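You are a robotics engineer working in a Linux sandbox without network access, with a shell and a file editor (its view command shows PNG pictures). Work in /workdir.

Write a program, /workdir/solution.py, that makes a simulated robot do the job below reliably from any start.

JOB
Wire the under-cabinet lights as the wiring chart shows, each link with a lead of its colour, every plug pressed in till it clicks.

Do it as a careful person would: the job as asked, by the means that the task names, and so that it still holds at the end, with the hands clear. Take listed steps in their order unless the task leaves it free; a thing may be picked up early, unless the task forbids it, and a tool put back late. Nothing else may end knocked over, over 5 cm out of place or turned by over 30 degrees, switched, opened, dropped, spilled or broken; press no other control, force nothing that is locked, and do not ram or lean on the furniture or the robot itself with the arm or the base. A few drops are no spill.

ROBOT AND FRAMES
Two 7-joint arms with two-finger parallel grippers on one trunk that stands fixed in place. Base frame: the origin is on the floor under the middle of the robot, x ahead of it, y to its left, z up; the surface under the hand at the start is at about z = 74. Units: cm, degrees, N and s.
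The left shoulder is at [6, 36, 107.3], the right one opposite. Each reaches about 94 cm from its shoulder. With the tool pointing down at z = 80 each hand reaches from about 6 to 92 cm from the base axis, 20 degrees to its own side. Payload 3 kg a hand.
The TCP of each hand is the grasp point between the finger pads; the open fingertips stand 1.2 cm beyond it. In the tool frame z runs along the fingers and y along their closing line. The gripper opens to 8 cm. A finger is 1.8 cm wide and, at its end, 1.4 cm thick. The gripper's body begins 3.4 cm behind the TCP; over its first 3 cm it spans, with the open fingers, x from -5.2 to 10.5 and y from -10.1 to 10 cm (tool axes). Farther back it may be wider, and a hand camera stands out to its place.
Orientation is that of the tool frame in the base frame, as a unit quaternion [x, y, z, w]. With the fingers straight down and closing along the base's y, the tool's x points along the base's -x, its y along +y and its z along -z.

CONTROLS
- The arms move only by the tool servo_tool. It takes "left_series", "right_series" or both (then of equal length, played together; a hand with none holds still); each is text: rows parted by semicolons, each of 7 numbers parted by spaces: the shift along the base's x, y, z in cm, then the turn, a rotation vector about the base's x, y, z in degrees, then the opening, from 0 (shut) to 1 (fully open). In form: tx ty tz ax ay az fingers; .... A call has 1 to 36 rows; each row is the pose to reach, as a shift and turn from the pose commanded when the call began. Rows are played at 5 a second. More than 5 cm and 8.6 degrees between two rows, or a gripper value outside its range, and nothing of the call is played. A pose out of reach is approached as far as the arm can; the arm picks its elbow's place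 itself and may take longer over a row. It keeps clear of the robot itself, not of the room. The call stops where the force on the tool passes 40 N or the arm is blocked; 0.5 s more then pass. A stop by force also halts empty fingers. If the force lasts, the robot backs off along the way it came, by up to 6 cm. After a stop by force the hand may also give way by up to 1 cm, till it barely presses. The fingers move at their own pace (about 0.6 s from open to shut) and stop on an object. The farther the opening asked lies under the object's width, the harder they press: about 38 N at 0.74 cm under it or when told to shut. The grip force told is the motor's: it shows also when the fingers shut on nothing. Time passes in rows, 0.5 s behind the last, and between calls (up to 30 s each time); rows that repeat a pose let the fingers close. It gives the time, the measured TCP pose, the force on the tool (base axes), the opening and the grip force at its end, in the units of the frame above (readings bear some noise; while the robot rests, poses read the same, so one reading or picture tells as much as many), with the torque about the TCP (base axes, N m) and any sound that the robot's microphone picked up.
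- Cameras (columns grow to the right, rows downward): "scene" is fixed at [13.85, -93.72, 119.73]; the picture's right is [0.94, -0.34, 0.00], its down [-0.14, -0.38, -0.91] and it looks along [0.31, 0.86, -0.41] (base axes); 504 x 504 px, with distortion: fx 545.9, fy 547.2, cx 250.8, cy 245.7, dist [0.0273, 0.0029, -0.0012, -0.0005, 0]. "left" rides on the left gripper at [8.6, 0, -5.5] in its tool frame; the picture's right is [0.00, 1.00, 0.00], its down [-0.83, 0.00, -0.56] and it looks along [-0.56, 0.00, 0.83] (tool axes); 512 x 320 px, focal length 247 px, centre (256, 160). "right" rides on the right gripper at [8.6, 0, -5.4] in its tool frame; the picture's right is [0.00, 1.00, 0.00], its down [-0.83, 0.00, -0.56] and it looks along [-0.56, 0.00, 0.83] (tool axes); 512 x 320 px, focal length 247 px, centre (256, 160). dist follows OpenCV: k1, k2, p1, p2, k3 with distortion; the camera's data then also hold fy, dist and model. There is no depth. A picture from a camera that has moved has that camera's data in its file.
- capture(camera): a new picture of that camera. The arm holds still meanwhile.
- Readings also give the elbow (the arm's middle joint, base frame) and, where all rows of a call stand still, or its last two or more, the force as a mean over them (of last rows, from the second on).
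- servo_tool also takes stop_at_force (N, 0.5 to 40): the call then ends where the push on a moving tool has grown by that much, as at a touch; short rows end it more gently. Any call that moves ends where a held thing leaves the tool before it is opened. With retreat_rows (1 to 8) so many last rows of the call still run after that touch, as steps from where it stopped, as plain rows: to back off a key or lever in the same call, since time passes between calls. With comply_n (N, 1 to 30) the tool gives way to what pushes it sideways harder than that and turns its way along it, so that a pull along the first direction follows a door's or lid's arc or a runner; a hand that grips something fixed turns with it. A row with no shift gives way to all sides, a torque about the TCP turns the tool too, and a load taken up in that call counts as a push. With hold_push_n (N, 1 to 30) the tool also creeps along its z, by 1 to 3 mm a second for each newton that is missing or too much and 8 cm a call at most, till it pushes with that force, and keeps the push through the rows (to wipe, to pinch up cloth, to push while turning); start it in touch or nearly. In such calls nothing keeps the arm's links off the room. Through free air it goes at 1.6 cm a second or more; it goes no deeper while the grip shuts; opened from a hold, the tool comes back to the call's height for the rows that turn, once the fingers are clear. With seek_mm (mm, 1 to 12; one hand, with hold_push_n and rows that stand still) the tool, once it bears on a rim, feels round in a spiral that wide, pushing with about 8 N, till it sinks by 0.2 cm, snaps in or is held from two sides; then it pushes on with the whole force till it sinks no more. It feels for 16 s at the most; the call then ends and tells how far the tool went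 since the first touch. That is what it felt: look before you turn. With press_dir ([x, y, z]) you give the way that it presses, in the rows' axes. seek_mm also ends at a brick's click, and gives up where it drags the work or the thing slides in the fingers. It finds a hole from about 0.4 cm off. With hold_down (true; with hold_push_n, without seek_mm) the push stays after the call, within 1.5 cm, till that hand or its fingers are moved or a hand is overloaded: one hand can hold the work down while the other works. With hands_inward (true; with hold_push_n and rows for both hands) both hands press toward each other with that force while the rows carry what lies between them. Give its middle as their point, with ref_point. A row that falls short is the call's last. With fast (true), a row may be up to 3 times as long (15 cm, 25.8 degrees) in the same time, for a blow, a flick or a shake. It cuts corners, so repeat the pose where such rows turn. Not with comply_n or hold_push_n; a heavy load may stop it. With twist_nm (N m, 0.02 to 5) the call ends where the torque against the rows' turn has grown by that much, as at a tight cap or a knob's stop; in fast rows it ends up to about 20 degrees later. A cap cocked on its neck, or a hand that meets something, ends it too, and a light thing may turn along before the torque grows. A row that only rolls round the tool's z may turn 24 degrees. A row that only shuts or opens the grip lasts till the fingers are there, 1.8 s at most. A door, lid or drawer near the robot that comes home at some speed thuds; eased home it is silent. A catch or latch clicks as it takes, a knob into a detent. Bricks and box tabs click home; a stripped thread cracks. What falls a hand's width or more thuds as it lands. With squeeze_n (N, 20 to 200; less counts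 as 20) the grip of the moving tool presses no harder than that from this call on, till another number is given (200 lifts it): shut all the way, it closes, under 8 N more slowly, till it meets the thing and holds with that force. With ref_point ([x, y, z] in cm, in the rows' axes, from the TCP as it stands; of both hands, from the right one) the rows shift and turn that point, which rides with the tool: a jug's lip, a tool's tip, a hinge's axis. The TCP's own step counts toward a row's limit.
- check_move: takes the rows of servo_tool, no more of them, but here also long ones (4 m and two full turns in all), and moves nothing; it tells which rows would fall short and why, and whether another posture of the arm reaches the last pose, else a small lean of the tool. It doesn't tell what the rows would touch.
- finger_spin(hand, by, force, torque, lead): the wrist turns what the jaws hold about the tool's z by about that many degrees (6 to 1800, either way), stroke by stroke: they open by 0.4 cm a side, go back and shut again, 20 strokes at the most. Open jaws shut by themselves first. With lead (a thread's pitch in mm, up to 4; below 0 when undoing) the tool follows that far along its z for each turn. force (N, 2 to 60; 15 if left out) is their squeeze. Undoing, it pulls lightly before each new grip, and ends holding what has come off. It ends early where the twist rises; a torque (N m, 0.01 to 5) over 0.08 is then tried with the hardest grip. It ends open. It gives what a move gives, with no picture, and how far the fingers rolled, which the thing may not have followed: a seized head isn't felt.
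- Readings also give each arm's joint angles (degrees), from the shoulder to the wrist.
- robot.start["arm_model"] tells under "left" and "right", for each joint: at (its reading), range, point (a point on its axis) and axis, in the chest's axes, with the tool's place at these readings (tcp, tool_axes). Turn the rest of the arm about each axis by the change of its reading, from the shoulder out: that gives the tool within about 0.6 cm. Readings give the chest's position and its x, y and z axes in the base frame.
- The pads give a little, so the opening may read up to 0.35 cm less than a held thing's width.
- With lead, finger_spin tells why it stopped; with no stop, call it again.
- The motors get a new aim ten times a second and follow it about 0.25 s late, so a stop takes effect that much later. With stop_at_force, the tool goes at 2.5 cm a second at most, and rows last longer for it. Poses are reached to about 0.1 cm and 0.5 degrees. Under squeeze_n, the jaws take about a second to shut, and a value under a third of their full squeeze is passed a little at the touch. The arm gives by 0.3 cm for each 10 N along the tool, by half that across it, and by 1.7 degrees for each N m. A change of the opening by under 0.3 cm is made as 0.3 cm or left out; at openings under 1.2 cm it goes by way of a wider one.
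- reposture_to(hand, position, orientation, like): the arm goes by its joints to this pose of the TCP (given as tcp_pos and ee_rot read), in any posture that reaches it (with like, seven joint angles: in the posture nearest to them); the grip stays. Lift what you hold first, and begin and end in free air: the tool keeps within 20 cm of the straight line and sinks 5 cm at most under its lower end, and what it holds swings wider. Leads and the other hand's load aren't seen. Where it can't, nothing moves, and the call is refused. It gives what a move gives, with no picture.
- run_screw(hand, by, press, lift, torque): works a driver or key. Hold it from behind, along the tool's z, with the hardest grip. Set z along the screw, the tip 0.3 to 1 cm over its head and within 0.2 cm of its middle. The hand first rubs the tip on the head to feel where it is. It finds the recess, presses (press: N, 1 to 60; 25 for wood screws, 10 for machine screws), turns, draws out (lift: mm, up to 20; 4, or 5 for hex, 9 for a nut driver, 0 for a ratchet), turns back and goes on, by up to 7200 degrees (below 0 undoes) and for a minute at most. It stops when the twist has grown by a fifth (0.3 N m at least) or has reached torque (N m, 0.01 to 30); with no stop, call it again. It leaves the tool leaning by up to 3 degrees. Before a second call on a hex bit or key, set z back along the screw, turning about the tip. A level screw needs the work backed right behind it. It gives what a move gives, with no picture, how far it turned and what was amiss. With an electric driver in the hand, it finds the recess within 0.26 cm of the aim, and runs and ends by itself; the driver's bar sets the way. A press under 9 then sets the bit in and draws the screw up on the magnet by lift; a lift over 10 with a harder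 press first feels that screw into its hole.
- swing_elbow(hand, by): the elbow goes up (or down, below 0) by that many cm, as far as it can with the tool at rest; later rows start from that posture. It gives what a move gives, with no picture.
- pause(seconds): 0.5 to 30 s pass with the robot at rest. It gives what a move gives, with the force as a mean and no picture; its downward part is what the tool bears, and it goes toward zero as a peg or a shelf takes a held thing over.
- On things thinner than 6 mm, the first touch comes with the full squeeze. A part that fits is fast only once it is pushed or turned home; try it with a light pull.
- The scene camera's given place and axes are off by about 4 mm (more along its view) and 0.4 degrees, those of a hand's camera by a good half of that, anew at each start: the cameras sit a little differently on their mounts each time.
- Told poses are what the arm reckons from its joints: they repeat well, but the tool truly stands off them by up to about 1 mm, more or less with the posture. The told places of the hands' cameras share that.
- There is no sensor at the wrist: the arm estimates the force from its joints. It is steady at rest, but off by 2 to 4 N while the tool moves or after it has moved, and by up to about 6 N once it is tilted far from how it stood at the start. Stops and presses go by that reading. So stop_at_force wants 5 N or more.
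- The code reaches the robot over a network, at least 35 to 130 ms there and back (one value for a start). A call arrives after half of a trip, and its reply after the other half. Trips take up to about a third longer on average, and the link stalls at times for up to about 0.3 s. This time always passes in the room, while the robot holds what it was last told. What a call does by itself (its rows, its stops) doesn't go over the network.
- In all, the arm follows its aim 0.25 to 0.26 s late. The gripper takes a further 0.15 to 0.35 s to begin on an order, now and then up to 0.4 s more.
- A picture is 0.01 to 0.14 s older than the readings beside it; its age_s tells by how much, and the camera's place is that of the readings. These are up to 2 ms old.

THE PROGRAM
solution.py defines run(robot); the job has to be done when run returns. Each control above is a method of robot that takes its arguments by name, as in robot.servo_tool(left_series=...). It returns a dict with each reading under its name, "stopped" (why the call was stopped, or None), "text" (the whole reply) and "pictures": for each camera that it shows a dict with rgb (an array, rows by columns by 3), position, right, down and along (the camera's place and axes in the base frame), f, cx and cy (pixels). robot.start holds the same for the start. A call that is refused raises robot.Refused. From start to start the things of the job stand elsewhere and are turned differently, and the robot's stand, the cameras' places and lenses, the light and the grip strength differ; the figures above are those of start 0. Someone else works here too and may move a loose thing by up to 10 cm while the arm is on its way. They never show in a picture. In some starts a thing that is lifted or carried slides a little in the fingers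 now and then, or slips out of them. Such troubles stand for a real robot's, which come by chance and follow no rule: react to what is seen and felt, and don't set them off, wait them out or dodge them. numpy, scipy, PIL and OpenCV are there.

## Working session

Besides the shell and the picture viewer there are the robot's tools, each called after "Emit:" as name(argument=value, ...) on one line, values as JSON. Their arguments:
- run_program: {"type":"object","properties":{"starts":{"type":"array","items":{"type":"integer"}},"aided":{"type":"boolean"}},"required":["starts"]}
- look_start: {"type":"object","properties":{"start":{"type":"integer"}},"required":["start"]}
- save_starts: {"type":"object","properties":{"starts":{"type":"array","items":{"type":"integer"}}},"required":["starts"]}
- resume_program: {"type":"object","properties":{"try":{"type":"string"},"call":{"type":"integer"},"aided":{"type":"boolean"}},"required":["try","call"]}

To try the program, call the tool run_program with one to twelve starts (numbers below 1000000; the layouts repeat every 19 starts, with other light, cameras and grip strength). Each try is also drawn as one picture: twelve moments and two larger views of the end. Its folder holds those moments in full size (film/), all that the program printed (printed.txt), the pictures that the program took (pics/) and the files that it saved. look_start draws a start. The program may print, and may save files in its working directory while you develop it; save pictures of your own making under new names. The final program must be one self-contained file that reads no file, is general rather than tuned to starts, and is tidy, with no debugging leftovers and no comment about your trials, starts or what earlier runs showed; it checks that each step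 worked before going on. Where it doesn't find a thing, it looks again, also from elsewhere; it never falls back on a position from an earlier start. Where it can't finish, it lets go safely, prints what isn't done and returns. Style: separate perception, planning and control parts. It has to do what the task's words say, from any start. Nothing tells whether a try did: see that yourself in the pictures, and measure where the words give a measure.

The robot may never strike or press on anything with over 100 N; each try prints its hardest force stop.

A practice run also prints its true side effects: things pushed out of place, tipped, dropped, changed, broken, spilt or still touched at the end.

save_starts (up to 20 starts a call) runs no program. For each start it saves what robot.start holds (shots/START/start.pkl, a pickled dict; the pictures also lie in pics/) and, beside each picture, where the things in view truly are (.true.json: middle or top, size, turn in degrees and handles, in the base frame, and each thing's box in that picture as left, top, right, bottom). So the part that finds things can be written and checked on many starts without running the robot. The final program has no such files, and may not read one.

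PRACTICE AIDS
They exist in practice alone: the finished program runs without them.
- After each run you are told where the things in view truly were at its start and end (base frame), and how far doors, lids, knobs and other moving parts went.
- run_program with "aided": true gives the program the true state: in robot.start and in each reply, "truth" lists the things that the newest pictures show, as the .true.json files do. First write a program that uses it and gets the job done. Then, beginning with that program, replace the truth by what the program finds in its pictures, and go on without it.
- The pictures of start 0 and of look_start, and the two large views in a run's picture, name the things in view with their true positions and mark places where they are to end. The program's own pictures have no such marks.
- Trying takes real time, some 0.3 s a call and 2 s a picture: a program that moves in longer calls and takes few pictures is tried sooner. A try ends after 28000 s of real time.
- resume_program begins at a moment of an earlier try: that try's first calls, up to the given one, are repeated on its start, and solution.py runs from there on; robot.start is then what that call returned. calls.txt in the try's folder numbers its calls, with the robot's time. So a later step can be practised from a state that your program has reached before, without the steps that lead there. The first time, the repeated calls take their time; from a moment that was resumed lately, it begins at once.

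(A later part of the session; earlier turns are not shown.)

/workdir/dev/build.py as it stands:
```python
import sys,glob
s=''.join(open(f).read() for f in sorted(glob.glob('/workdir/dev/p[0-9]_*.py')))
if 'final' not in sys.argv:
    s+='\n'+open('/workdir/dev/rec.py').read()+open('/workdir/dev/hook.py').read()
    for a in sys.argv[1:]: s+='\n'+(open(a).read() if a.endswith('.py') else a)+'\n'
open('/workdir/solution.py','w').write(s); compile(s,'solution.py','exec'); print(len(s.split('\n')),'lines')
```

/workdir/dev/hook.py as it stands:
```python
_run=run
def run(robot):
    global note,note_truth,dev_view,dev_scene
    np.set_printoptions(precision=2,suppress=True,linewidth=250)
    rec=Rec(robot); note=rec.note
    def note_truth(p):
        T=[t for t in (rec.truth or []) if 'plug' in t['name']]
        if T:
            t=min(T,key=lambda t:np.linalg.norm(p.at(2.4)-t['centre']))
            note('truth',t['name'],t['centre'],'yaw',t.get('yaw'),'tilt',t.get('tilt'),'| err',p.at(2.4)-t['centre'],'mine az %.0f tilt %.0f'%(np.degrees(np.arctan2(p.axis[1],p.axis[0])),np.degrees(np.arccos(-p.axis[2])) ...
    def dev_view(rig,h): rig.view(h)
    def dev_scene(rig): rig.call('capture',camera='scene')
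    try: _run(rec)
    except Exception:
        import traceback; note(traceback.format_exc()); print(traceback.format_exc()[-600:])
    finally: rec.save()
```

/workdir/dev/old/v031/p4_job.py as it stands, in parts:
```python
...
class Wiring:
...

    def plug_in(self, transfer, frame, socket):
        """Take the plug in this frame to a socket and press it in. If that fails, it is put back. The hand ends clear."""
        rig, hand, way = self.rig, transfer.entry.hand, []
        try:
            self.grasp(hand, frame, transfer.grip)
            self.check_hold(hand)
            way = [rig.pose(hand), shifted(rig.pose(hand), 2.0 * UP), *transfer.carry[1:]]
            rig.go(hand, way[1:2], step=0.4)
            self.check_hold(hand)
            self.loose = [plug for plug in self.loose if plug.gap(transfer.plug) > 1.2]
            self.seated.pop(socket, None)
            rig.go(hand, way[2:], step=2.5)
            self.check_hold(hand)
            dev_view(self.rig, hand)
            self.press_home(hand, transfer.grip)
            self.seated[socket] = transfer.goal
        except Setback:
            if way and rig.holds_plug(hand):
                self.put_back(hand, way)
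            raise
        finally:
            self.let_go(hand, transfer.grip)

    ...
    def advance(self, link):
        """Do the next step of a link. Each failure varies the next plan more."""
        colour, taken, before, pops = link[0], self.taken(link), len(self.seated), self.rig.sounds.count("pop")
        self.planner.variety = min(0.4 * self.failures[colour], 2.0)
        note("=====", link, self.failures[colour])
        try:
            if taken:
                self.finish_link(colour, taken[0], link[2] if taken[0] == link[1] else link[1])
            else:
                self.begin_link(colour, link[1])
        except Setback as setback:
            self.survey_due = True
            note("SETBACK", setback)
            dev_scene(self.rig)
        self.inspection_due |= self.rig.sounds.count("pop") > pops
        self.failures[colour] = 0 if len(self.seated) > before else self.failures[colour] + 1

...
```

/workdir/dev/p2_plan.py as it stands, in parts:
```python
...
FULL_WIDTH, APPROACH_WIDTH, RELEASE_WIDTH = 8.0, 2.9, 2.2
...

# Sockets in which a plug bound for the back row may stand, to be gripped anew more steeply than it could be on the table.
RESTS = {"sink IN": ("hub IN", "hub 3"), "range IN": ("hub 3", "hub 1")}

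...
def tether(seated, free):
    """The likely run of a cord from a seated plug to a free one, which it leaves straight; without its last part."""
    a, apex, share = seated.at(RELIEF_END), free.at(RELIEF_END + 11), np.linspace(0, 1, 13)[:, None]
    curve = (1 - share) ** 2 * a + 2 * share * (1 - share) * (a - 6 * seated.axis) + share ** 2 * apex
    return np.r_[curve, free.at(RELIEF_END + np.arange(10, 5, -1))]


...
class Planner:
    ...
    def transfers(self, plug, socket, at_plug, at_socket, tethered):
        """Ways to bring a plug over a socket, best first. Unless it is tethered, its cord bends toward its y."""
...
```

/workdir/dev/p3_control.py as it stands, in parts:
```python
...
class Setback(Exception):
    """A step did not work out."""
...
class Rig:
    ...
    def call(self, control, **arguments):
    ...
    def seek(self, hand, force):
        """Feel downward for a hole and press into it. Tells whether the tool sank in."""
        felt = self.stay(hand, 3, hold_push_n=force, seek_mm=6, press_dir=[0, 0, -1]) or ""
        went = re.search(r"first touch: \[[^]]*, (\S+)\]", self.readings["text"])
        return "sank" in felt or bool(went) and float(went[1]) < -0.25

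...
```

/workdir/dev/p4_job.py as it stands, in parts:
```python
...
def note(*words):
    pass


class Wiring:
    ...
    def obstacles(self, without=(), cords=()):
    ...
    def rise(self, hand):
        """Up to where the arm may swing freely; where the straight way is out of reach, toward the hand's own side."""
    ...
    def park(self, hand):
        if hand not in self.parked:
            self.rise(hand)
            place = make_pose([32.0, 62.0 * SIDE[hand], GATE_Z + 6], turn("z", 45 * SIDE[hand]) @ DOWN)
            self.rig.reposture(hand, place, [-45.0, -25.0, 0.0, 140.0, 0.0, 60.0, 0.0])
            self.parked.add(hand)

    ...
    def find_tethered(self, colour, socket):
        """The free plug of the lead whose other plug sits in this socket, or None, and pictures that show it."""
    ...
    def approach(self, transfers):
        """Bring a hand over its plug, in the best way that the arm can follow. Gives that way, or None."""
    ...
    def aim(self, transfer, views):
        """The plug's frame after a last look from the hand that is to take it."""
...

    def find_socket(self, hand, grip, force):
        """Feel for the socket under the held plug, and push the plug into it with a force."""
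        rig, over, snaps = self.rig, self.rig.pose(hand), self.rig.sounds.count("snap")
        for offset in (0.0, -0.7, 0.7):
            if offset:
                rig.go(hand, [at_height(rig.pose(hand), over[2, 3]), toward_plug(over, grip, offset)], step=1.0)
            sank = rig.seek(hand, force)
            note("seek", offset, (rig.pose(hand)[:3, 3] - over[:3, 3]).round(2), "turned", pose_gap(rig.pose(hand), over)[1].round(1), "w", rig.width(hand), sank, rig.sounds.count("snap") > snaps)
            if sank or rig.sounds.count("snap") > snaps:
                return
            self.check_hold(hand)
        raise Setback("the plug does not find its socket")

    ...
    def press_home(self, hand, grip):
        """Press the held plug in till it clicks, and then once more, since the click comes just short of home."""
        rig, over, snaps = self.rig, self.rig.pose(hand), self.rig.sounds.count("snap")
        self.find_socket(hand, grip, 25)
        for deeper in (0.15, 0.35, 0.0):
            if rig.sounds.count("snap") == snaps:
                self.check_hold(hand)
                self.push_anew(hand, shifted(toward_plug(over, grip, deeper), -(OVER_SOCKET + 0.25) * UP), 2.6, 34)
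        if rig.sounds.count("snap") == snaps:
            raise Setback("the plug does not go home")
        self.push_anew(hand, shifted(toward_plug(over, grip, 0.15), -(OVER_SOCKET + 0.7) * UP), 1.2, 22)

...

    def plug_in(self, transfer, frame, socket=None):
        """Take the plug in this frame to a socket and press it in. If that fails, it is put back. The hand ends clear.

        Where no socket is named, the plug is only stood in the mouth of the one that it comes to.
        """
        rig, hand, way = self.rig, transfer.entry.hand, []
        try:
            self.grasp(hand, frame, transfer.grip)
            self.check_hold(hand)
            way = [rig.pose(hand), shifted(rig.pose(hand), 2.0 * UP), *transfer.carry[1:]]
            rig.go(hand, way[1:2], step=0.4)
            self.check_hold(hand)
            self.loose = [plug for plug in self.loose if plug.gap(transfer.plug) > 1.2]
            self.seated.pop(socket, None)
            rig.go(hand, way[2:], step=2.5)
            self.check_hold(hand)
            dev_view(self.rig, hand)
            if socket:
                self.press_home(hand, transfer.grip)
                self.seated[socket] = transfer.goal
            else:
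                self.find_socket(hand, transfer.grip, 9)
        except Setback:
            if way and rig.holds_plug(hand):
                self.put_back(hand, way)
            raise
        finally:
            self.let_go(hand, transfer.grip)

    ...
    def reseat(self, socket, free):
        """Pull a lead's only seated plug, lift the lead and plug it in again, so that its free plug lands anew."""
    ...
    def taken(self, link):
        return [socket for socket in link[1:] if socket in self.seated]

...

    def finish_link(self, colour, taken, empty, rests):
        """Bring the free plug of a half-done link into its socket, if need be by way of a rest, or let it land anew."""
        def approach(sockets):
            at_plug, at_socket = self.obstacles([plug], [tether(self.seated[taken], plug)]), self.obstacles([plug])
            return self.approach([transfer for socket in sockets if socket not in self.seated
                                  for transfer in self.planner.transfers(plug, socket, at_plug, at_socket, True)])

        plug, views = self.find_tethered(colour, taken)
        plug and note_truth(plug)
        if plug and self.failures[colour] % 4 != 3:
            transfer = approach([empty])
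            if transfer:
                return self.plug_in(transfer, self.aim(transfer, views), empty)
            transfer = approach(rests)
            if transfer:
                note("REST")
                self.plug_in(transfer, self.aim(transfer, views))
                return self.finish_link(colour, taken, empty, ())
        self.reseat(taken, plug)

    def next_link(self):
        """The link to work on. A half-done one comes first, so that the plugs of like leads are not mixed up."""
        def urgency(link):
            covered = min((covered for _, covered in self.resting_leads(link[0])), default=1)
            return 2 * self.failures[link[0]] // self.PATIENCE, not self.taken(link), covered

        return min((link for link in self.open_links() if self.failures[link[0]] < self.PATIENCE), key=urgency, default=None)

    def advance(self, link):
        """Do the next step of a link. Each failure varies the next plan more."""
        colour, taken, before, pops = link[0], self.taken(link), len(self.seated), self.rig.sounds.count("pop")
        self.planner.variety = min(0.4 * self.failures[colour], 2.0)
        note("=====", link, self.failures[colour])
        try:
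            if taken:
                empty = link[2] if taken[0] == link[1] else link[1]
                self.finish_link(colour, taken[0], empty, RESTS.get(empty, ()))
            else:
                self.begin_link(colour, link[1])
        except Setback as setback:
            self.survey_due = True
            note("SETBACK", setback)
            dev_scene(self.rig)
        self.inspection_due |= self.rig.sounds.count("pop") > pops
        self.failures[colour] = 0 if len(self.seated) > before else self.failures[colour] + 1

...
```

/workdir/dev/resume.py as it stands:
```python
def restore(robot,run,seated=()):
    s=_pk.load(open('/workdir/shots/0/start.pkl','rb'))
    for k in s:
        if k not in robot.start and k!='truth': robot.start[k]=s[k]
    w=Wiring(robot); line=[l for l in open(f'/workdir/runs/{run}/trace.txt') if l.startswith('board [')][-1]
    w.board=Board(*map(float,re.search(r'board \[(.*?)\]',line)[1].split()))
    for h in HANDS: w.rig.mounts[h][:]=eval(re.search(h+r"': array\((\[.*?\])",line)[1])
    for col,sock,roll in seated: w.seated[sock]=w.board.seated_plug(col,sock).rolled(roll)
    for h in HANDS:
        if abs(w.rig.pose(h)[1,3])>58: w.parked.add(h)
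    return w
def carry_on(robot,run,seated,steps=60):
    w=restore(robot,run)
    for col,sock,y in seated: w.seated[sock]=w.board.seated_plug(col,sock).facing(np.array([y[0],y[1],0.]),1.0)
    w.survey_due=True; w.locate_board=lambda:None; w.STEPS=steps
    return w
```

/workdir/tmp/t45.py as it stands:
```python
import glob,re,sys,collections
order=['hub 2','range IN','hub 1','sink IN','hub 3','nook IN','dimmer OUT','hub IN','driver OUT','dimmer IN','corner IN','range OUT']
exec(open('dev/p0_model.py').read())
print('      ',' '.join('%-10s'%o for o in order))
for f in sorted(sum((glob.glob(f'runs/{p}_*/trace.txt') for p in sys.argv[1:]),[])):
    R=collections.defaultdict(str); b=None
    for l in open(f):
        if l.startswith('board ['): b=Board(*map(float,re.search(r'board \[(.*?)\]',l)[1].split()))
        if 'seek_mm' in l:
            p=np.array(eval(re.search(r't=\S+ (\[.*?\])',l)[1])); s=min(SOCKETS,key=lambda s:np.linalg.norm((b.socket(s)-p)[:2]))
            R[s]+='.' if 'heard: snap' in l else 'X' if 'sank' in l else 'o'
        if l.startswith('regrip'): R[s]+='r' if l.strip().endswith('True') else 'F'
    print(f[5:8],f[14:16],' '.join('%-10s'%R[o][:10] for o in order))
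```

```bash
cd /workdir && python - <<'EOF'
p='dev/p4_job.py'; s=open(p).read()
old=s[s.index('    def plug_in(self'):s.index('        rig, hand, way = self.rig, transfer.entry.hand, []')]
new='''    def plug_in(self, transfer, frame, socket):
        """Take the plug in this frame to a socket and press it in. If that fails, it is put back. The hand ends clear."""
'''
s=s.replace(old,new)
s=s.replace('''            if socket:
                self.press_home(hand, transfer.grip)
                self.seated[socket] = transfer.goal
            else:
                self.find_socket(hand, transfer.grip, 9)
''','''            self.press_home(hand, transfer.grip)
            self.seated[socket] = transfer.goal
''')
s=s.replace('''    def find_socket(self, hand, grip, force):
        """Feel for the socket under the held plug, and push the plug into it with a force."""''','''    def find_socket(self, hand, grip):
        """Feel for the socket under the held plug, and push the plug into it."""''')
s=s.replace("rig.seek(hand, force)","rig.seek(hand, 25)").replace("self.find_socket(hand, grip, 25)","self.find_socket(hand, grip)")
old=s[s.index('    def finish_link(self'):s.index('    def next_link(self')]
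new='''    def approach_tethered(self, plug, taken, socket):
        at_plug, at_socket = self.obstacles([plug], [tether(self.seated[taken], plug)]), self.obstacles([plug])
        return self.approach(self.planner.transfers(plug, socket, at_plug, at_socket, True))

    def finish_link(self, colour, taken, empty):
        """Bring the free plug of a half-done link into its socket, if need be by way of a rest, or let it land anew."""
        plug, views = self.find_tethered(colour, taken)
        plug and note_truth(plug)
        if plug and self.failures[colour] % 4 != 3:
            transfer, rest = self.approach_tethered(plug, taken, empty), RESTS.get(empty)
            if transfer:
                return self.plug_in(transfer, self.aim(transfer, views), empty)
            if self.failures[colour] > 1 and rest and rest not in self.seated:
                transfer = self.approach_tethered(plug, taken, rest)
            if transfer:
                note("REST")
                self.plug_in(transfer, self.aim(transfer, views), rest)
                transfer = self.approach_tethered(self.seated.pop(rest), taken, empty)
                if not transfer:
                    raise Setback("no way is found to take the plug from its rest")
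                return self.plug_in(transfer, transfer.frame, empty)
        self.reseat(taken, plug)

'''
s=s.replace(old,new)
s=s.replace('''                empty = link[2] if taken[0] == link[1] else link[1]
                self.finish_link(colour, taken[0], empty, RESTS.get(empty, ()))
''','''                self.finish_link(colour, taken[0], link[2] if taken[0] == link[1] else link[1])
''')
open(p,'w').write(s)
p='dev/p2_plan.py'; s=open(p).read()
s=s.replace('''# Sockets in which a plug bound for the back row may stand, to be gripped anew more steeply than it could be on the table.
RESTS = {"sink IN": ("hub IN", "hub 3"), "range IN": ("hub 3", "hub 1")}''','''# Sockets in which a plug bound for the back row may rest, to be gripped anew more steeply than it could be on the table.
RESTS = {"sink IN": "hub IN", "range IN": "hub 3"}''')
open(p,'w').write(s)
EOF
grep -n "goal y" runs/034_start116/trace.txt | cut -c1-200
cat > tmp/e31.py <<'EOF'
def _run(robot):
    w=carry_on(robot,RUN,SEATED,1); w.rig.opening['right']=RELEASE_WIDTH; w.rise('right'); w.park('right'); w.rig.call('capture',camera='scene')
EOF
python dev/build.py dev/resume.py tmp/e31.py "RUN='034_start116';SEATED=[]"
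```

```text
37:transfer left 2.45 slant 40 offset 0.93 droll 180 grasp z [ 0.76  0.06 -0.64] end z [-0.22 -0.6  -0.77] 79 goal y [-0.94  0.34  0.  ]
90:transfer right 0.52 slant 50 offset 0.93 droll 180 grasp z [ 0.28 -0.33 -0.9 ] end z [ 0.72 -0.26 -0.64] 137 goal y [-0.34 -0.94  0.  ]
134:transfer left 1.89 slant 34 offset 0.93 droll 180 grasp z [ 0.35 -0.29 -0.89] end z [ 0.56  0.   -0.83] 68 goal y [-0. -1.  0.]
179:transfer right 2.54 slant -58 offset -0.93 droll 0 grasp z [ 0.51 -0.13 -0.85] end z [ 0.55 -0.65 -0.53] 98 goal y [-0.77 -0.64  0.  ]
237:transfer left 1.41 slant 50 offset 0.93 droll 90 grasp z [ 0.19  0.3  -0.94] end z [ 0.77  0.   -0.64] 135 goal y [-1.  0.  0.]
295:transfer left 1.11 slant 50 offset 0.93 droll 180 grasp z [ 0.49 -0.59 -0.64] end z [ 0.38 -0.66 -0.64] 62 goal y [-0.87 -0.5   0.  ]
375:transfer right 2.31 slant 34 offset 0.93 droll 0 grasp z [ 0.06  0.54 -0.84] end z [ 0.19  0.53 -0.83] 62 goal y [-0.94  0.34  0.  ]
1785 lines
```

Emit:
resume_program(try="034_start116", call=256, aided=true)

```text
start 116: the program ran to its end; ended at 552 s after 6 calls; force stops 0; side effects: none; picture: runs/035_start116/film.png
truly, at the start (base frame, cm): black link lead middle [33.5, 29.3, 74.3]; black barrel plug middle [42.2, 28.7, 74.6], turned -109.0 degrees; black barrel plug middle [40.7, 24.4, 74.6], turned -109.0 degrees; red link lead middle [41.1, 11.1, 74.3]; red barrel plug middle [49.2, 14.3, 74.6], turned -83.0 degrees; red barrel plug middle [49.8, 9.9, 74.6], turned -83.0 degrees; white link lead middle [40.8, 3.3, 74.3]; white barrel plug middle [49.5, 2.9, 74.6], turned -107.0 degrees; white barrel plug middle [48.2, -1.4, 74.6], turned -107.0 degrees; white link lead middle [49.1, -6.0, 74.3];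 white barrel plug middle [57.5, -3.6, 74.6], turned -89.0 degrees; white barrel plug middle [57.6, -8.1, 74.6], turned -89.0 degrees; white link lead middle [39.0, -33.4, 74.3]; white barrel plug middle [46.4, -28.6, 74.6], turned -72.0 degrees; white barrel plug middle [47.8, -32.9, 74.6], turned -72.0 degrees; blue link lead middle [36.0, -16.9, 74.3]
truly, at the end (base frame, cm): black link lead middle [33.5, 29.3, 74.3]; black barrel plug middle [42.2, 28.7, 74.6], turned -109.0 degrees; black barrel plug middle [40.7, 24.4, 74.6], turned -109.0 degrees; red link lead middle [41.1, 11.1, 74.3]; red barrel plug middle [49.2, 14.3, 74.6], turned -83.0 degrees; red barrel plug middle [49.8, 9.9, 74.6], turned -83.0 degrees; white link lead middle [68.1, 3.1, 81.8]; white barrel plug middle [71.9, 3.0, 79.2], turned 71.0 degrees; white barrel plug middle [63.9, -2.4, 79.8], turned 30.0 degrees; white link lead middle [67.0, -11.7, 86.2]; white barrel plug middle [71.8, -11.0, 79.3], turned 89.0 degrees; white barrel plug middle [63.9, -6.7, 79.9], turned -20.0 degrees; white link lead middle [39.0, -33.4, 74.3]; white barrel plug middle [46.4, -28.6, 74.6], turned -72.0 degrees; white barrel plug middle [47.8, -32.9, 74.6], turned -72.0 degrees; blue link lead middle [36.0, -16.9, 74.3]
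```

```bash
cd /workdir && cut -c1-260 runs/035_start116/trace.txt
```

```text
  1 servo_tool {'right_series': '14 rows', 'stop_at_force': 12} t=533/9 [69.86, -2.57, 90.52] w 2.23 F [0.7, 2.2, -4.8] q [32, 34, -7, 101, 61, 31, -92] STOP stopped in row 8 (right hand): the force on the tool changed by as much as was asked; the commanded po
HOOKED (0, 0, 0)
  2 servo_tool {'right_series': '7 rows', 'stop_at_force': 12} t=537/15 [69.9, -2.96, 83.1] w 2.23 F [-0.2, 0.1, 0.1] q [30, 42, -4, 98, 62, 27, -96] 
  3 servo_tool {'right_series': '16 rows', 'stop_at_force': 12} t=546/22 [72.44, 4.31, 100.95] w 2.23 F [-0.5, -0.1, 1.2] q [39, 34, -13, 87, 46, 40, -70] 
  4 servo_tool {'right_series': '5 rows'} t=548/23 [57.95, 4.27, 106.1] w 2.23 F [0.5, 0.5, 0.8] q [48, 9, -12, 117, 41, 30, -64] 
  5 reposture_to {'hand': 'right', 'position': [32.0, -62.0, 112.0], 'orientation': [0.4, 0.9, 0.0, 0.0], 'like': [-45.0, -25.0, 0.0, 140.0, 0.0, 60.0, 0.0]} t=552/25 [31.9, -62.04, 111.99] w 2.23 F [1.4, 1.1, 0.5] q [-46, -34, 1, 144, 0, 70, 0] 
  6 capture scene #0
```

```bash
cd /workdir && mkdir -p dev/old/v036 && cp dev/p*.py dev/old/v036/ && python dev/build.py
```

```text
1761 lines
```

Emit:
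run_program(starts=[132,133,134,135,136,137,138,139,140,141,142,143], aided=false)

```text
start 132: the program ran to its end; ended at 938 s after 375 calls; force stops 1, the hardest at 40 N; side effects: none; picture: runs/036_start132/film.png
truly, at the start (base frame, cm): black link lead middle [39.7, 26.1, 74.3]; black barrel plug middle [47.2, 30.6, 74.6], turned -74.0 degrees; black barrel plug middle [48.4, 26.3, 74.6], turned -74.0 degrees; red link lead middle [53.7, 19.1, 74.3]; red barrel plug middle [60.5, 24.5, 74.6], turned -66.0 degrees; red barrel plug middle [62.4, 20.3, 74.6], turned -66.0 degrees; white link lead middle [45.1, 8.5, 74.3]; white barrel plug middle [53.8, 8.3, 74.6], turned -106.0 degrees; white barrel plug middle [52.6, 4.0, 74.6], turned -106.0 degrees; white link lead middle [48.5, -3.9, 74.3]; white barrel plug middle [57.0, -5.6, 74.6], turned -116.0 degrees; white barrel plug middle [55.1, -9.6, 74.6], turned -116.0 degrees; white link lead middle [48.9, -26.9, 74.3]; white barrel plug middle [57.3, -29.3, 74.6], turned -121.0 degrees; white barrel plug middle [55.0, -33.1, 74.6], turned -120.0 degrees; blue link lead middle [51.1, -16.6, 74.3]
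truly, at the end (base frame, cm): black link lead middle [67.2, 26.3, 87.2]; black barrel plug middle [68.9, 28.5, 80.2], turned 150.0 degrees; black barrel plug middle [68.8, 21.3, 79.9], turned 71.0 degrees; red link lead middle [69.1, 10.1, 88.0]; red barrel plug middle [68.8, 6.8, 79.9], turned 79.0 degrees; red barrel plug middle [68.9, 14.7, 79.9], turned -21.0 degrees; white link lead middle [73.0, 8.7, 83.0]; white barrel plug middle [76.9, 8.0, 79.2], turned 80.0 degrees; white barrel plug middle [68.9, 2.6, 79.8], turned 41.0 degrees; white link lead middle [72.5, -7.4, 83.6]; white barrel plug middle [68.9, -1.7, 79.9], turned 160.0 degrees; white barrel plug middle [76.9, -6.0, 79.3], turned 90.0 degrees; white link lead middle [68.2, -9.3, 87.3]; white barrel plug middle [68.9, -5.8, 79.9], turned 150.0 degrees; white barrel plug middle [68.9, -14.2, 79.2], turned 109.0 degrees; blue link lead middle [74.5, -27.8, 85.3]

start 133: the program ran to its end; ended at 918 s after 381 calls; force stops 0; side effects: none; picture: runs/036_start133/film.png
truly, at the start (base frame, cm): black link lead middle [31.7, 18.5, 74.3]; black barrel plug middle [37.2, 25.3, 74.6], turned -54.0 degrees; black barrel plug middle [39.8, 21.6, 74.6], turned -54.0 degrees; red link lead middle [30.0, 6.7, 74.3]; red barrel plug middle [38.6, 7.8, 74.6], turned -97.0 degrees; red barrel plug middle [38.1, 3.4, 74.6], turned -97.0 degrees; white link lead middle [31.4, -2.5, 74.3]; white barrel plug middle [39.8, -5.0, 74.6], turned -121.0 degrees; white barrel plug middle [37.5, -8.8, 74.6], turned -121.0 degrees; white link lead middle [35.5, -18.9, 74.3]; white barrel plug middle [44.0, -16.8, 74.6], turned -91.0 degrees; white barrel plug middle [43.9, -21.3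, 74.6], turned -91.0 degrees; white link lead middle [34.2, -43.2, 74.3]; white barrel plug middle [43.0, -42.8, 74.6], turned -102.0 degrees; white barrel plug middle [42.0, -47.2, 74.6], turned -102.0 degrees; blue link lead middle [38.9, -32.1, 74.3]
truly, at the end (base frame, cm): black link lead middle [52.0, 16.5, 87.0]; black barrel plug middle [53.9, 18.5, 80.2], turned 151.0 degrees; black barrel plug middle [53.8, 11.3, 79.9], turned 70.0 degrees; red link lead middle [54.6, 0.2, 88.0]; red barrel plug middle [53.8, -3.2, 79.9], turned 71.0 degrees; red barrel plug middle [53.9, 4.7, 79.9], turned 41.0 degrees; white link lead middle [57.4, -1.2, 83.1]; white barrel plug middle [61.9, -2.0, 79.2], turned 82.0 degrees; white barrel plug middle [53.8, -7.4, 79.9], turned 31.0 degrees; white link lead middle [58.9, -11.3, 83.8]; white barrel plug middle [61.9, -16.0, 79.2], turned 92.0 degrees; white barrel plug middle [53.9, -11.6, 79.9], turned -18.0 degrees; white link lead middle [55.1, -19.7, 86.9]; white barrel plug middle [53.9, -15.8, 79.8], turned 129.0 degrees; white barrel plug middle [53.9, -24.2, 79.2], turned 81.0 degrees; blue link lead middle [58.8, -39.4, 87.3]

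start 134: the program ran to its end; ended at 902 s after 382 calls; force stops 1, the hardest at 41 N; side effects: none; picture: runs/036_start134/film.png
truly, at the start (base frame, cm): black link lead middle [43.3, 40.5, 74.3]; black barrel plug middle [51.8, 38.2, 74.6], turned -120.0 degrees; black barrel plug middle [49.5, 34.3, 74.6], turned -120.0 degrees; red link lead middle [40.3, 23.2, 74.3]; red barrel plug middle [49.0, 22.8, 74.6], turned -108.0 degrees; red barrel plug middle [47.6, 18.5, 74.6], turned -108.0 degrees; white link lead middle [41.1, 3.6, 74.3]; white barrel plug middle [46.5, 10.5, 74.6], turned -53.0 degrees; white barrel plug middle [49.2, 6.9, 74.6], turned -53.0 degrees; white link lead middle [39.7, -4.8, 74.3]; white barrel plug middle [47.9, -2.3, 74.6], turned -85.0 degrees; white barrel plug middle [48.3, -6.8, 74.6], turned -85.0 degrees; white link lead middle [37.4, -27.5, 74.3]; white barrel plug middle [45.0, -23.3, 74.6], turned -76.0 degrees; white barrel plug middle [46.1, -27.7, 74.6], turned -76.0 degrees; blue link lead middle [30.6, -11.8, 74.3]
truly, at the end (base frame, cm): black link lead middle [59.7, 28.9, 88.2]; black barrel plug middle [58.9, 26.3, 79.8], turned 70.0 degrees; black barrel plug middle [58.9, 33.5, 80.2], turned 31.0 degrees; red link lead middle [58.2, 16.8, 87.4]; red barrel plug middle [58.9, 19.7, 79.8], turned 150.0 degrees; red barrel plug middle [58.8, 11.8, 79.9], turned 89.0 degrees; white link lead middle [63.1, -1.9, 82.1]; white barrel plug middle [58.9, 3.4, 79.9], turned 160.0 degrees; white barrel plug middle [66.8, -1.0, 79.3], turned 89.0 degrees; white link lead middle [57.9, -4.1, 87.1]; white barrel plug middle [58.9, -0.8, 79.8], turned 149.0 degrees; white barrel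 plug middle [58.9, -9.2, 79.2], turned 91.0 degrees; white link lead middle [62.6, 13.2, 82.2]; white barrel plug middle [66.9, 13.0, 79.2], turned 81.0 degrees; white barrel plug middle [58.8, 7.6, 79.9], turned -20.0 degrees; blue link lead middle [63.5, -25.1, 87.4]

start 135: the program ran to its end; ended at 904 s after 371 calls; force stops 0; side effects: none; picture: runs/036_start135/film.png
truly, at the start (base frame, cm): black link lead middle [33.5, 29.3, 74.3]; black barrel plug middle [42.2, 28.7, 74.6], turned -109.0 degrees; black barrel plug middle [40.7, 24.4, 74.6], turned -109.0 degrees; red link lead middle [41.1, 11.1, 74.3]; red barrel plug middle [49.2, 14.3, 74.6], turned -83.0 degrees; red barrel plug middle [49.8, 9.9, 74.6], turned -83.0 degrees; white link lead middle [40.8, 3.3, 74.3]; white barrel plug middle [49.5, 2.9, 74.6], turned -107.0 degrees; white barrel plug middle [48.2, -1.4, 74.6], turned -107.0 degrees; white link lead middle [49.1, -6.0, 74.3]; white barrel plug middle [57.5, -3.6, 74.6], turned -89.0 degrees; white barrel plug middle [57.6, -8.1, 74.6], turned -89.0 degrees; white link lead middle [39.0, -33.4, 74.3]; white barrel plug middle [46.4, -28.6, 74.6], turned -72.0 degrees; white barrel plug middle [47.8, -32.9, 74.6], turned -72.0 degrees; blue link lead middle [36.0, -16.9, 74.3]
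truly, at the end (base frame, cm): black link lead middle [61.4, 21.2, 86.6]; black barrel plug middle [63.9, 23.4, 80.2], turned -160.0 degrees; black barrel plug middle [63.9, 16.3, 79.8], turned 71.0 degrees; red link lead middle [65.5, 5.0, 87.7]; red barrel plug middle [63.9, 1.8, 79.8], turned 70.0 degrees; red barrel plug middle [63.9, 9.7, 79.8], turned 20.0 degrees; white link lead middle [67.8, 3.8, 83.2]; white barrel plug middle [71.9, 3.0, 79.2], turned 81.0 degrees; white barrel plug middle [63.9, -2.4, 79.8], turned 40.0 degrees; white link lead middle [68.9, -6.3, 83.9]; white barrel plug middle [71.9, -11.0, 79.2], turned 90.0 degrees; white barrel plug middle [63.8, -6.6, 79.9], turned -21.0 degrees; white link lead middle [63.5, -14.5, 87.2]; white barrel plug middle [63.9, -10.9, 79.8], turned 141.0 degrees; white barrel plug middle [63.9, -19.2, 79.2], turned 91.0 degrees; blue link lead middle [69.3, -32.7, 85.3]

start 136: the program ran to its end; ended at 902 s after 381 calls; force stops 2, the hardest at 40 N; side effects: none; picture: runs/036_start136/film.png
truly, at the start (base frame, cm): black link lead middle [39.9, 33.9, 74.3]; black barrel plug middle [48.7, 33.9, 74.6], turned -105.0 degrees; black barrel plug middle [47.5, 29.5, 74.6], turned -105.0 degrees; red link lead middle [45.5, 22.7, 74.3]; red barrel plug middle [54.2, 22.7, 74.6], turned -105.0 degrees; red barrel plug middle [53.0, 18.3, 74.6], turned -105.0 degrees; white link lead middle [50.8, 8.2, 74.3]; white barrel plug middle [59.1, 10.9, 74.6], turned -87.0 degrees; white barrel plug middle [59.3, 6.4, 74.6], turned -87.0 degrees; white link lead middle [51.1, -12.1, 74.3]; white barrel plug middle [58.0, -6.8, 74.6], turned -67.0 degrees; white barrel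 plug middle [59.7, -10.9, 74.6], turned -67.0 degrees; white link lead middle [43.6, -24.8, 74.3]; white barrel plug middle [52.2, -23.1, 74.6], turned -93.0 degrees; white barrel plug middle [51.9, -27.6, 74.6], turned -93.0 degrees; blue link lead middle [50.3, -21.3, 74.3]
truly, at the end (base frame, cm): black link lead middle [69.6, 24.1, 88.3]; black barrel plug middle [68.9, 21.3, 79.8], turned 81.0 degrees; black barrel plug middle [68.9, 28.5, 80.2], turned 40.0 degrees; red link lead middle [68.2, 11.7, 87.4]; red barrel plug middle [68.9, 14.6, 79.8], turned 149.0 degrees; red barrel plug middle [68.8, 6.8, 79.9], turned 81.0 degrees; white link lead middle [72.2, 8.2, 82.4]; white barrel plug middle [76.9, 8.0, 79.3], turned 81.0 degrees; white barrel plug middle [68.8, 2.5, 79.9], turned 31.0 degrees; white link lead middle [73.8, -0.5, 84.3]; white barrel plug middle [76.9, -6.0, 79.2], turned 90.0 degrees; white barrel plug middle [68.8, -1.6, 79.9], turned 30.0 degrees; white link lead middle [69.3, -9.6, 87.2]; white barrel plug middle [68.9, -5.8, 79.8], turned 139.0 degrees; white barrel plug middle [68.9, -14.2, 79.2], turned 91.0 degrees; blue link lead middle [76.2, -29.3, 83.2]

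start 137: the program ran to its end; ended at 865 s after 373 calls; force stops 0; side effects: none; picture: runs/036_start137/film.png
truly, at the start (base frame, cm): black link lead middle [51.8, 34.7, 74.3]; black barrel plug middle [60.5, 35.4, 74.6], turned -100.0 degrees; black barrel plug middle [59.7, 31.0, 74.6], turned -100.0 degrees; red link lead middle [52.3, 15.1, 74.5]; red barrel plug middle [61.0, 17.2, 74.6], turned -91.0 degrees; red barrel plug middle [60.5, 12.1, 74.7], turned -94.0 degrees; white link lead middle [53.1, 10.1, 74.3]; white barrel plug middle [61.5, 7.6, 74.6], turned -121.0 degrees; white barrel plug middle [59.1, 3.8, 74.6], turned -122.0 degrees; white link lead middle [50.7, -11.6, 74.3]; white barrel plug middle [59.4, -10.5, 74.6], turned -97.0 degrees; white barrel plug middle [58.8, -14.9, 74.6], turned -97.0 degrees; white link lead middle [44.9, -41.8, 74.3]; white barrel plug middle [50.6, -35.2, 74.6], turned -56.0 degrees; white barrel plug middle [53.1, -39.0, 74.6], turned -56.0 degrees; blue link lead middle [50.8, -25.0, 74.3]
truly, at the end (base frame, cm): black link lead middle [69.8, 19.0, 88.2]; black barrel plug middle [68.9, 16.3, 79.8], turned 70.0 degrees; black barrel plug middle [69.0, 23.5, 80.3], turned 40.0 degrees; red link lead middle [67.9, 6.9, 87.3]; red barrel plug middle [68.9, 9.6, 79.8], turned 150.0 degrees; red barrel plug middle [68.9, 1.8, 79.8], turned 90.0 degrees; white link lead middle [67.7, -14.2, 87.0]; white barrel plug middle [68.9, -10.8, 79.8], turned 150.0 degrees; white barrel plug middle [68.8, -19.3, 79.3], turned 91.0 degrees; white link lead middle [73.7, -5.6, 84.3]; white barrel plug middle [76.9, -11.0, 79.3], turned 90.0 degrees; white barrel plug middle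 [68.8, -6.7, 79.9], turned 30.0 degrees; white link lead middle [72.2, 3.4, 82.5]; white barrel plug middle [76.9, 3.0, 79.2], turned 81.0 degrees; white barrel plug middle [68.8, -2.5, 79.9], turned 30.0 degrees; blue link lead middle [74.2, -32.9, 85.7]

start 138: the program ran to its end; ended at 940 s after 387 calls; force stops 1, the hardest at 40 N; side effects: none; picture: runs/036_start138/film.png
truly, at the start (base frame, cm): black link lead middle [35.6, 27.0, 74.3]; black barrel plug middle [43.4, 31.1, 74.6], turned -77.0 degrees; black barrel plug middle [44.4, 26.7, 74.6], turned -77.0 degrees; red link lead middle [40.2, 11.7, 74.3]; red barrel plug middle [47.6, 16.2, 74.6], turned -74.0 degrees; red barrel plug middle [48.9, 11.8, 74.6], turned -74.0 degrees; white link lead middle [42.8, 3.8, 74.3]; white barrel plug middle [51.5, 4.5, 74.6], turned -100.0 degrees; white barrel plug middle [50.7, 0.1, 74.6], turned -100.0 degrees; white link lead middle [37.4, -10.8, 74.3]; white barrel plug middle [45.2, -6.7, 74.6], turned -77.0 degrees; white barrel plug middle [46.2, -11.1, 74.6], turned -77.0 degrees; white link lead middle [39.1, -37.2, 74.3]; white barrel plug middle [47.8, -37.7, 74.6], turned -108.0 degrees; white barrel plug middle [46.4, -42.0, 74.6], turned -108.0 degrees; blue link lead middle [43.6, -24.2, 74.3]
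truly, at the end (base frame, cm): black link lead middle [58.6, 20.8, 87.6]; black barrel plug middle [58.9, 23.5, 80.2], turned 150.0 degrees; black barrel plug middle [58.9, 16.3, 79.8], turned 69.0 degrees; red link lead middle [60.0, 5.1, 87.9]; red barrel plug middle [58.9, 1.8, 79.8], turned 79.0 degrees; red barrel plug middle [58.9, 9.7, 79.8], turned 40.0 degrees; white link lead middle [64.9, -6.0, 83.9]; white barrel plug middle [66.9, -11.0, 79.3], turned 110.0 degrees; white barrel plug middle [58.9, -6.6, 79.9], turned 40.0 degrees; white link lead middle [62.6, 3.4, 82.5]; white barrel plug middle [66.9, 3.0, 79.2], turned 81.0 degrees; white barrel plug middle [58.9, -2.4, 79.8], turned -20.0 degrees; white link lead middle [59.1, -14.7, 87.3]; white barrel plug middle [58.9, -10.9, 79.9], turned 141.0 degrees; white barrel plug middle [58.9, -19.2, 79.2], turned 101.0 degrees; blue link lead middle [63.9, -34.5, 87.2]

start 139: the program ran to its end; ended at 918 s after 377 calls; force stops 0; side effects: none; picture: runs/036_start139/film.png
truly, at the start (base frame, cm): black link lead middle [27.3, 38.7, 74.3]; black barrel plug middle [34.5, 43.6, 74.6], turned -70.0 degrees; black barrel plug middle [36.0, 39.5, 74.6], turned -70.0 degrees; red link lead middle [38.2, 35.9, 74.3]; red barrel plug middle [46.6, 38.8, 74.6], turned -85.0 degrees; red barrel plug middle [46.7, 34.3, 74.6], turned -86.0 degrees; white link lead middle [36.8, 23.6, 74.3]; white barrel plug middle [45.4, 24.8, 74.6], turned -97.0 degrees; white barrel plug middle [44.9, 20.3, 74.6], turned -97.0 degrees; white link lead middle [39.2, 7.4, 74.3]; white barrel plug middle [47.6, 9.6, 74.6], turned -90.0 degrees; white barrel plug middle [47.6, 5.1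, 74.6], turned -90.0 degrees; white link lead middle [34.1, -28.5, 74.3]; white barrel plug middle [39.9, -22.0, 74.6], turned -57.0 degrees; white barrel plug middle [42.4, -25.7, 74.6], turned -57.0 degrees; blue link lead middle [34.4, -2.5, 74.3]
truly, at the end (base frame, cm): black link lead middle [56.3, 35.0, 87.7]; black barrel plug middle [54.0, 31.3, 79.9], turned -180.0 degrees; black barrel plug middle [53.9, 38.5, 80.2], turned 100.0 degrees; red link lead middle [53.6, 21.6, 87.5]; red barrel plug middle [53.9, 24.6, 79.9], turned 148.0 degrees; red barrel plug middle [53.9, 16.8, 79.8], turned 90.0 degrees; white link lead middle [57.0, 18.4, 82.1]; white barrel plug middle [61.9, 18.0, 79.2], turned 81.0 degrees; white barrel plug middle [53.9, 12.6, 79.9], turned 40.0 degrees; white link lead middle [60.0, 9.2, 83.8]; white barrel plug middle [61.9, 4.0, 79.2], turned 90.0 degrees; white barrel plug middle [53.9, 8.4, 79.9], turned 40.0 degrees; white link lead middle [53.2, 0.8, 87.2]; white barrel plug middle [53.9, 4.2, 79.8], turned 150.0 degrees; white barrel plug middle [53.9, -4.2, 79.2], turned 110.0 degrees; blue link lead middle [58.6, -18.1, 86.2]

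start 140: the program ran to its end; ended at 908 s after 382 calls; force stops 0; side effects: none; picture: runs/036_start140/film.png
truly, at the start (base frame, cm): black link lead middle [40.3, 30.7, 74.3]; black barrel plug middle [47.4, 35.8, 74.6], turned -69.0 degrees; black barrel plug middle [49.0, 31.6, 74.6], turned -69.0 degrees; red link lead middle [47.8, 27.5, 74.3]; red barrel plug middle [56.4, 29.8, 74.6], turned -95.0 degrees; red barrel plug middle [56.0, 25.3, 74.6], turned -95.0 degrees; white link lead middle [43.1, 13.6, 74.3]; white barrel plug middle [51.8, 12.5, 74.6], turned -112.0 degrees; white barrel plug middle [50.0, 8.3, 74.6], turned -112.0 degrees; white link lead middle [48.3, -0.8, 74.3]; white barrel plug middle [55.8, 3.7, 74.6], turned -74.0 degrees; white barrel plug middle [57.1, -0.7, 74.6], turned -74.0 degrees; white link lead middle [45.3, -27.2, 74.3]; white barrel plug middle [53.5, -24.1, 74.6], turned -84.0 degrees; white barrel plug middle [54.0, -28.6, 74.6], turned -84.0 degrees; blue link lead middle [44.3, -14.4, 74.3]
truly, at the end (base frame, cm): black link lead middle [62.2, 31.4, 87.4]; black barrel plug middle [63.9, 33.5, 80.2], turned 140.0 degrees; black barrel plug middle [63.9, 26.3, 79.8], turned 151.0 degrees; red link lead middle [62.7, 16.5, 87.3]; red barrel plug middle [63.9, 19.7, 79.8], turned 150.0 degrees; red barrel plug middle [63.9, 11.8, 79.8], turned 90.0 degrees; white link lead middle [67.3, 13.3, 82.5]; white barrel plug middle [71.9, 13.0, 79.2], turned 81.0 degrees; white barrel plug middle [63.9, 7.5, 79.9], turned 41.0 degrees; white link lead middle [68.3, 4.2, 84.7]; white barrel plug middle [71.9, -1.0, 79.2], turned 90.0 degrees; white barrel plug middle [63.8,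 3.4, 79.9], turned -1.0 degrees; white link lead middle [64.3, -4.6, 87.2]; white barrel plug middle [63.9, -0.8, 79.8], turned 140.0 degrees; white barrel plug middle [63.9, -9.2, 79.2], turned 91.0 degrees; blue link lead middle [69.0, -24.2, 87.2]

start 141: the program ran to its end; ended at 931 s after 392 calls; force stops 1, the hardest at 40 N; side effects: none; picture: runs/036_start141/film.png
truly, at the start (base frame, cm): black link lead middle [31.8, 35.8, 74.3]; black barrel plug middle [40.3, 37.4, 74.6], turned -94.0 degrees; black barrel plug middle [40.0, 32.9, 74.6], turned -94.0 degrees; red link lead middle [31.7, 19.3, 74.3]; red barrel plug middle [39.7, 22.7, 74.6], turned -82.0 degrees; red barrel plug middle [40.3, 18.2, 74.6], turned -82.0 degrees; white link lead middle [30.5, 8.4, 74.3]; white barrel plug middle [37.4, 13.7, 74.6], turned -67.0 degrees; white barrel plug middle [39.2, 9.5, 74.6], turned -68.0 degrees; white link lead middle [34.1, 2.1, 74.3]; white barrel plug middle [42.8, 3.3, 74.6], turned -96.0 degrees; white barrel plug middle [42.1, -1.2, 74.6], turned -96.0 degrees; white link lead middle [38.0, -33.5, 74.3]; white barrel plug middle [43.5, -26.7, 74.6], turned -54.0 degrees; white barrel plug middle [46.1, -30.3, 74.6], turned -54.0 degrees; blue link lead middle [32.9, -16.8, 74.3]
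truly, at the end (base frame, cm): black link lead middle [57.5, 28.0, 83.9]; black barrel plug middle [53.9, 26.3, 79.8], turned 159.0 degrees; black barrel plug middle [54.0, 33.4, 80.3], turned 89.0 degrees; red link lead middle [53.1, 16.9, 87.3]; red barrel plug middle [53.9, 19.7, 79.8], turned 150.0 degrees; red barrel plug middle [53.9, 11.8, 79.8], turned 90.0 degrees; white link lead middle [57.8, 13.3, 82.4]; white barrel plug middle [61.9, 13.0, 79.2], turned 81.0 degrees; white barrel plug middle [53.9, 7.6, 79.8], turned -19.0 degrees; white link lead middle [60.0, 4.1, 83.9]; white barrel plug middle [61.9, -1.0, 79.3], turned 100.0 degrees; white barrel plug middle [53.9, 3.4, 79.9], turned 30.0 degrees; white link lead middle [53.7, -4.5, 87.2]; white barrel plug middle [53.9, -0.8, 79.8], turned 140.0 degrees; white barrel plug middle [53.9, -9.2, 79.2], turned 100.0 degrees; blue link lead middle [58.5, -24.8, 87.4]

start 142: the program ran to its end; ended at 968 s after 432 calls; force stops 0; side effects: none; picture: runs/036_start142/film.png
truly, at the start (base frame, cm): black link lead middle [34.9, 44.7, 74.3]; black barrel plug middle [43.6, 44.1, 74.6], turned -109.0 degrees; black barrel plug middle [42.1, 39.8, 74.6], turned -109.0 degrees; red link lead middle [30.9, 25.2, 74.3]; red barrel plug middle [39.6, 25.1, 74.6], turned -105.0 degrees; red barrel plug middle [38.4, 20.8, 74.6], turned -105.0 degrees; white link lead middle [37.7, 11.7, 74.3]; white barrel plug middle [45.3, 16.0, 74.6], turned -75.0 degrees; white barrel plug middle [46.4, 11.7, 74.6], turned -75.0 degrees; white link lead middle [32.2, 0.6, 74.3]; white barrel plug middle [39.4, 5.6, 74.6], turned -70.0 degrees; white barrel plug middle [40.9, 1.4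, 74.6], turned -70.0 degrees; white link lead middle [26.6, -31.2, 74.3]; white barrel plug middle [32.8, -25.1, 74.6], turned -60.0 degrees; white barrel plug middle [35.1, -28.9, 74.6], turned -60.0 degrees; blue link lead middle [34.5, -17.5, 74.3]
truly, at the end (base frame, cm): blue link lead middle [60.3, -22.7, 85.8]; blue barrel plug middle [61.9, -27.0, 79.2], turned 129.0 degrees; blue barrel plug middle [53.9, -23.2, 79.2], turned 31.0 degrees; leg socket middle [30.5, -67.6, 76.3], turned -90.0 degrees; leg socket middle [30.5, -56.1, 76.3], turned -90.0 degrees; leg socket middle [39.3, -67.6, 76.3], turned -90.0 degrees; leg socket middle [39.3, -56.1, 76.3], turned -90.0 degrees; toe kick clip middle [48.9, -58.0, 75.5], turned -90.0 degrees; toe kick clip middle [48.9, -67.0, 75.5], turned -90.0 degrees; lock pin middle [57.5, -60.2, 76.2], turned -90.0 degrees; lock pin middle [57.5, -63.8, 76.2], turned -90.0 degrees; lock pin middle [57.5, -56.6, 76.2], turned -90.0 degrees; drilled pin block middle [57.5, -62.0, 75.2], turned -90.0 degrees

start 143: the program ran to its end; ended at 938 s after 392 calls; force stops 1, the hardest at 44 N; side effects: none; picture: runs/036_start143/film.png
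truly, at the start (base frame, cm): black link lead middle [41.7, 26.3, 74.5]; black barrel plug middle [48.3, 32.2, 74.6], turned -62.0 degrees; black barrel plug middle [49.9, 28.6, 74.6], turned -60.0 degrees; red link lead middle [43.5, 21.0, 74.4]; red barrel plug middle [52.1, 21.8, 74.6], turned -100.0 degrees; red barrel plug middle [51.5, 17.2, 74.6], turned -100.0 degrees; white link lead middle [50.5, -0.7, 74.3]; white barrel plug middle [57.3, 4.9, 74.6], turned -65.0 degrees; white barrel plug middle [59.2, 0.8, 74.6], turned -65.0 degrees; white link lead middle [53.0, -8.8, 75.0]; white barrel plug middle [61.5, -7.0, 74.6], turned -96.0 degrees; white barrel plug middle [61.0, -11.5, 74.6], turned -95.0 degrees; white link lead middle [53.1, -23.7, 74.3]; white barrel plug middle [61.3, -26.7, 74.6], turned -125.0 degrees; white barrel plug middle [58.7, -30.4, 74.6], turned -125.0 degrees; blue link lead middle [44.3, -11.3, 74.3]
truly, at the end (base frame, cm): black link lead middle [70.9, 24.1, 87.9]; black barrel plug middle [68.9, 21.3, 79.8], turned 90.0 degrees; black barrel plug middle [68.9, 28.5, 80.2], turned 30.0 degrees; red link lead middle [67.2, 12.4, 86.8]; red barrel plug middle [68.9, 14.6, 79.8], turned 150.0 degrees; red barrel plug middle [68.8, 6.8, 79.9], turned 91.0 degrees; white link lead middle [72.5, -7.3, 83.7]; white barrel plug middle [68.9, -1.6, 79.9], turned 161.0 degrees; white barrel plug middle [76.9, -6.0, 79.3], turned 89.0 degrees; white link lead middle [66.2, -8.3, 85.9]; white barrel plug middle [68.9, -5.8, 79.9], turned 150.0 degrees; white barrel plug middle [68.8, -14.2, 79.2], turned 99.0 degrees; white link lead middle [72.9, 8.0, 81.9]; white barrel plug middle [76.9, 8.0, 79.2], turned 81.0 degrees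; white barrel plug middle [68.9, 2.6, 79.8], turned 32.0 degrees; blue link lead middle [74.5, -27.9, 85.3]
```

```bash
cd /workdir && grep -h "passed its limit" runs/036_*/trace.txt | cut -c1-260; grep -c SETBACK runs/036_*/trace.txt | tr '\n' ' '; grep -H "SETBACK\|RESEAT\|LAY OUT\|HOOKED\|REST\|pop\|thud" runs/036_*/trace.txt | cut -c1-200; python tmp/t45.py 036 | sed 's/F/c/g'; cat runs/036_*/printed.txt
```

```text
  82 servo_tool {'left_series': '2 rows'} t=190/295 [76.12, -6.02, 79.31] w 2.25 F [-1.3, -0.2, 2.6] q [51, 65, -26, 75, 1, 16, 45] STOP stopped in row 2 (left hand): the force on the tool passed its limit at 40 N (the readings are from after the stop); the co
  192 servo_tool {'left_series': '21 rows', 'stop_at_force': 34} t=455/632 [58.24, 11.86, 80.59] w 1.25 F [0.8, -0.9, 2.7] q [-72, -85, 116, 123, 140, 20, -48] STOP stopped in row 18 (left hand): the force on the tool passed its limit at 41 N (the readings are
  133 servo_tool {'left_series': '1 rows'} t=307/490 [76.0, 8.11, 79.34] w 2.23 F [-1.1, -0.5, 5.4] q [-12, 61, 38, 89, -94, 26, 74] STOP stopped in row 1 (left hand): the force on the tool passed its limit at 40 N (the readings are from after the stop); the c
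  212 servo_tool {'right_series': '2 rows'} t=517/778 [68.42, 13.86, 79.96] w 2.26 F [-1.3, -1.9, 0.8] q [11, 65, 30, 84, -30, 2, -14] STOP stopped in row 2 (right hand): the force on the tool passed its limit at 40 N (the readings are from after the stop); th
  276 servo_tool {'right_series': '1 rows'} t=686/996 [58.61, 22.52, 80.36] w 2.24 F [0.1, 0.1, 1.7] q [33, 58, 16, 90, -12, -5, -10] STOP stopped in row 1 (right hand): the force on the tool passed its limit at 40 N (the readings are from after the stop); the
  137 servo_tool {'left_series': '22 rows', 'stop_at_force': 34} t=302/491 [61.03, 13.18, 79.72] w 1.25 F [-0.7, -3.9, 0.6] q [-85, -71, 117, 122, 120, 32, -57] STOP stopped in row 22 (left hand): the force on the tool passed its limit at 40 N (the readings ar
  82 servo_tool {'right_series': '2 rows'} t=180/276 [76.0, -5.93, 79.34] w 2.24 F [0.1, -2.4, 6.5] q [-2, 58, 30, 86, -88, 29, 85] STOP stopped in row 2 (right hand): the force on the tool passed its limit at 44 N (the readings are from after the stop); the c
runs/036_start132/trace.txt:0 runs/036_start133/trace.txt:0 runs/036_start134/trace.txt:0 runs/036_start135/trace.txt:0 runs/036_start136/trace.txt:0 runs/036_start137/trace.txt:0 runs/036_start138/trace.txt:0 runs/036_start139/trace.txt:0 runs/036_start140/trace.txt:0 runs/036_start141/trace.txt:0 runs/036_start142/trace.txt:0 runs/036_start143/trace.txt:1 runs/036_start143/trace.txt:SETBACK the plug is no longer where it was
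       hub 2      range IN   hub 1      sink IN    hub 3      nook IN    dimmer OUT hub IN     driver OUT dimmer IN  corner IN  range OUT 
036 13 .c         occ        .c         Xcc        .c         .c         .c         .c         .c         .c         .c         .c        
036 13 .c         occ        Xcc        Xcc        .c         .c         .c         .c         .c         .c         .c         .c        
036 13 .c         .c         .c         .c         .c         .c         .c         occ        .c         .c         .c         .c        
036 13 .c         .c         .c         .c         .c         .c         .c         .c         .c         .c         .c         .c        
036 13 .c         .c         .c         Xcc        .c         .c         occ        .c         .c         .c         .c         occ       
036 13 .c         Xcc        .c         .c         .c         Xcc        .c         .c         .c         .c         .c         .c        
036 13 .c         Xccc       .c         occ        .c         .c         .c         .c         Xcc        .c         .c         .c        
036 13 .c         .c         .c         .c         .c         .c         .c         .c         .c         .c         .c         .c        
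036 14 .c         .c         .c         .c         .c         .c         .c         .c         Xcc        .c         .c         .c        
036 14 .c         Xcc        .c         Xcc        .c         occ        .c         .c         .c         occ        .c         .c        
036 14 .c         .c         .c         .c         .c         .c         .c         .c         .c         Xcc        Xcc        .c        
036 14 .c         occ        .c         .c         .c         .c         .c         .c         .c         .c         .c         .c        
```

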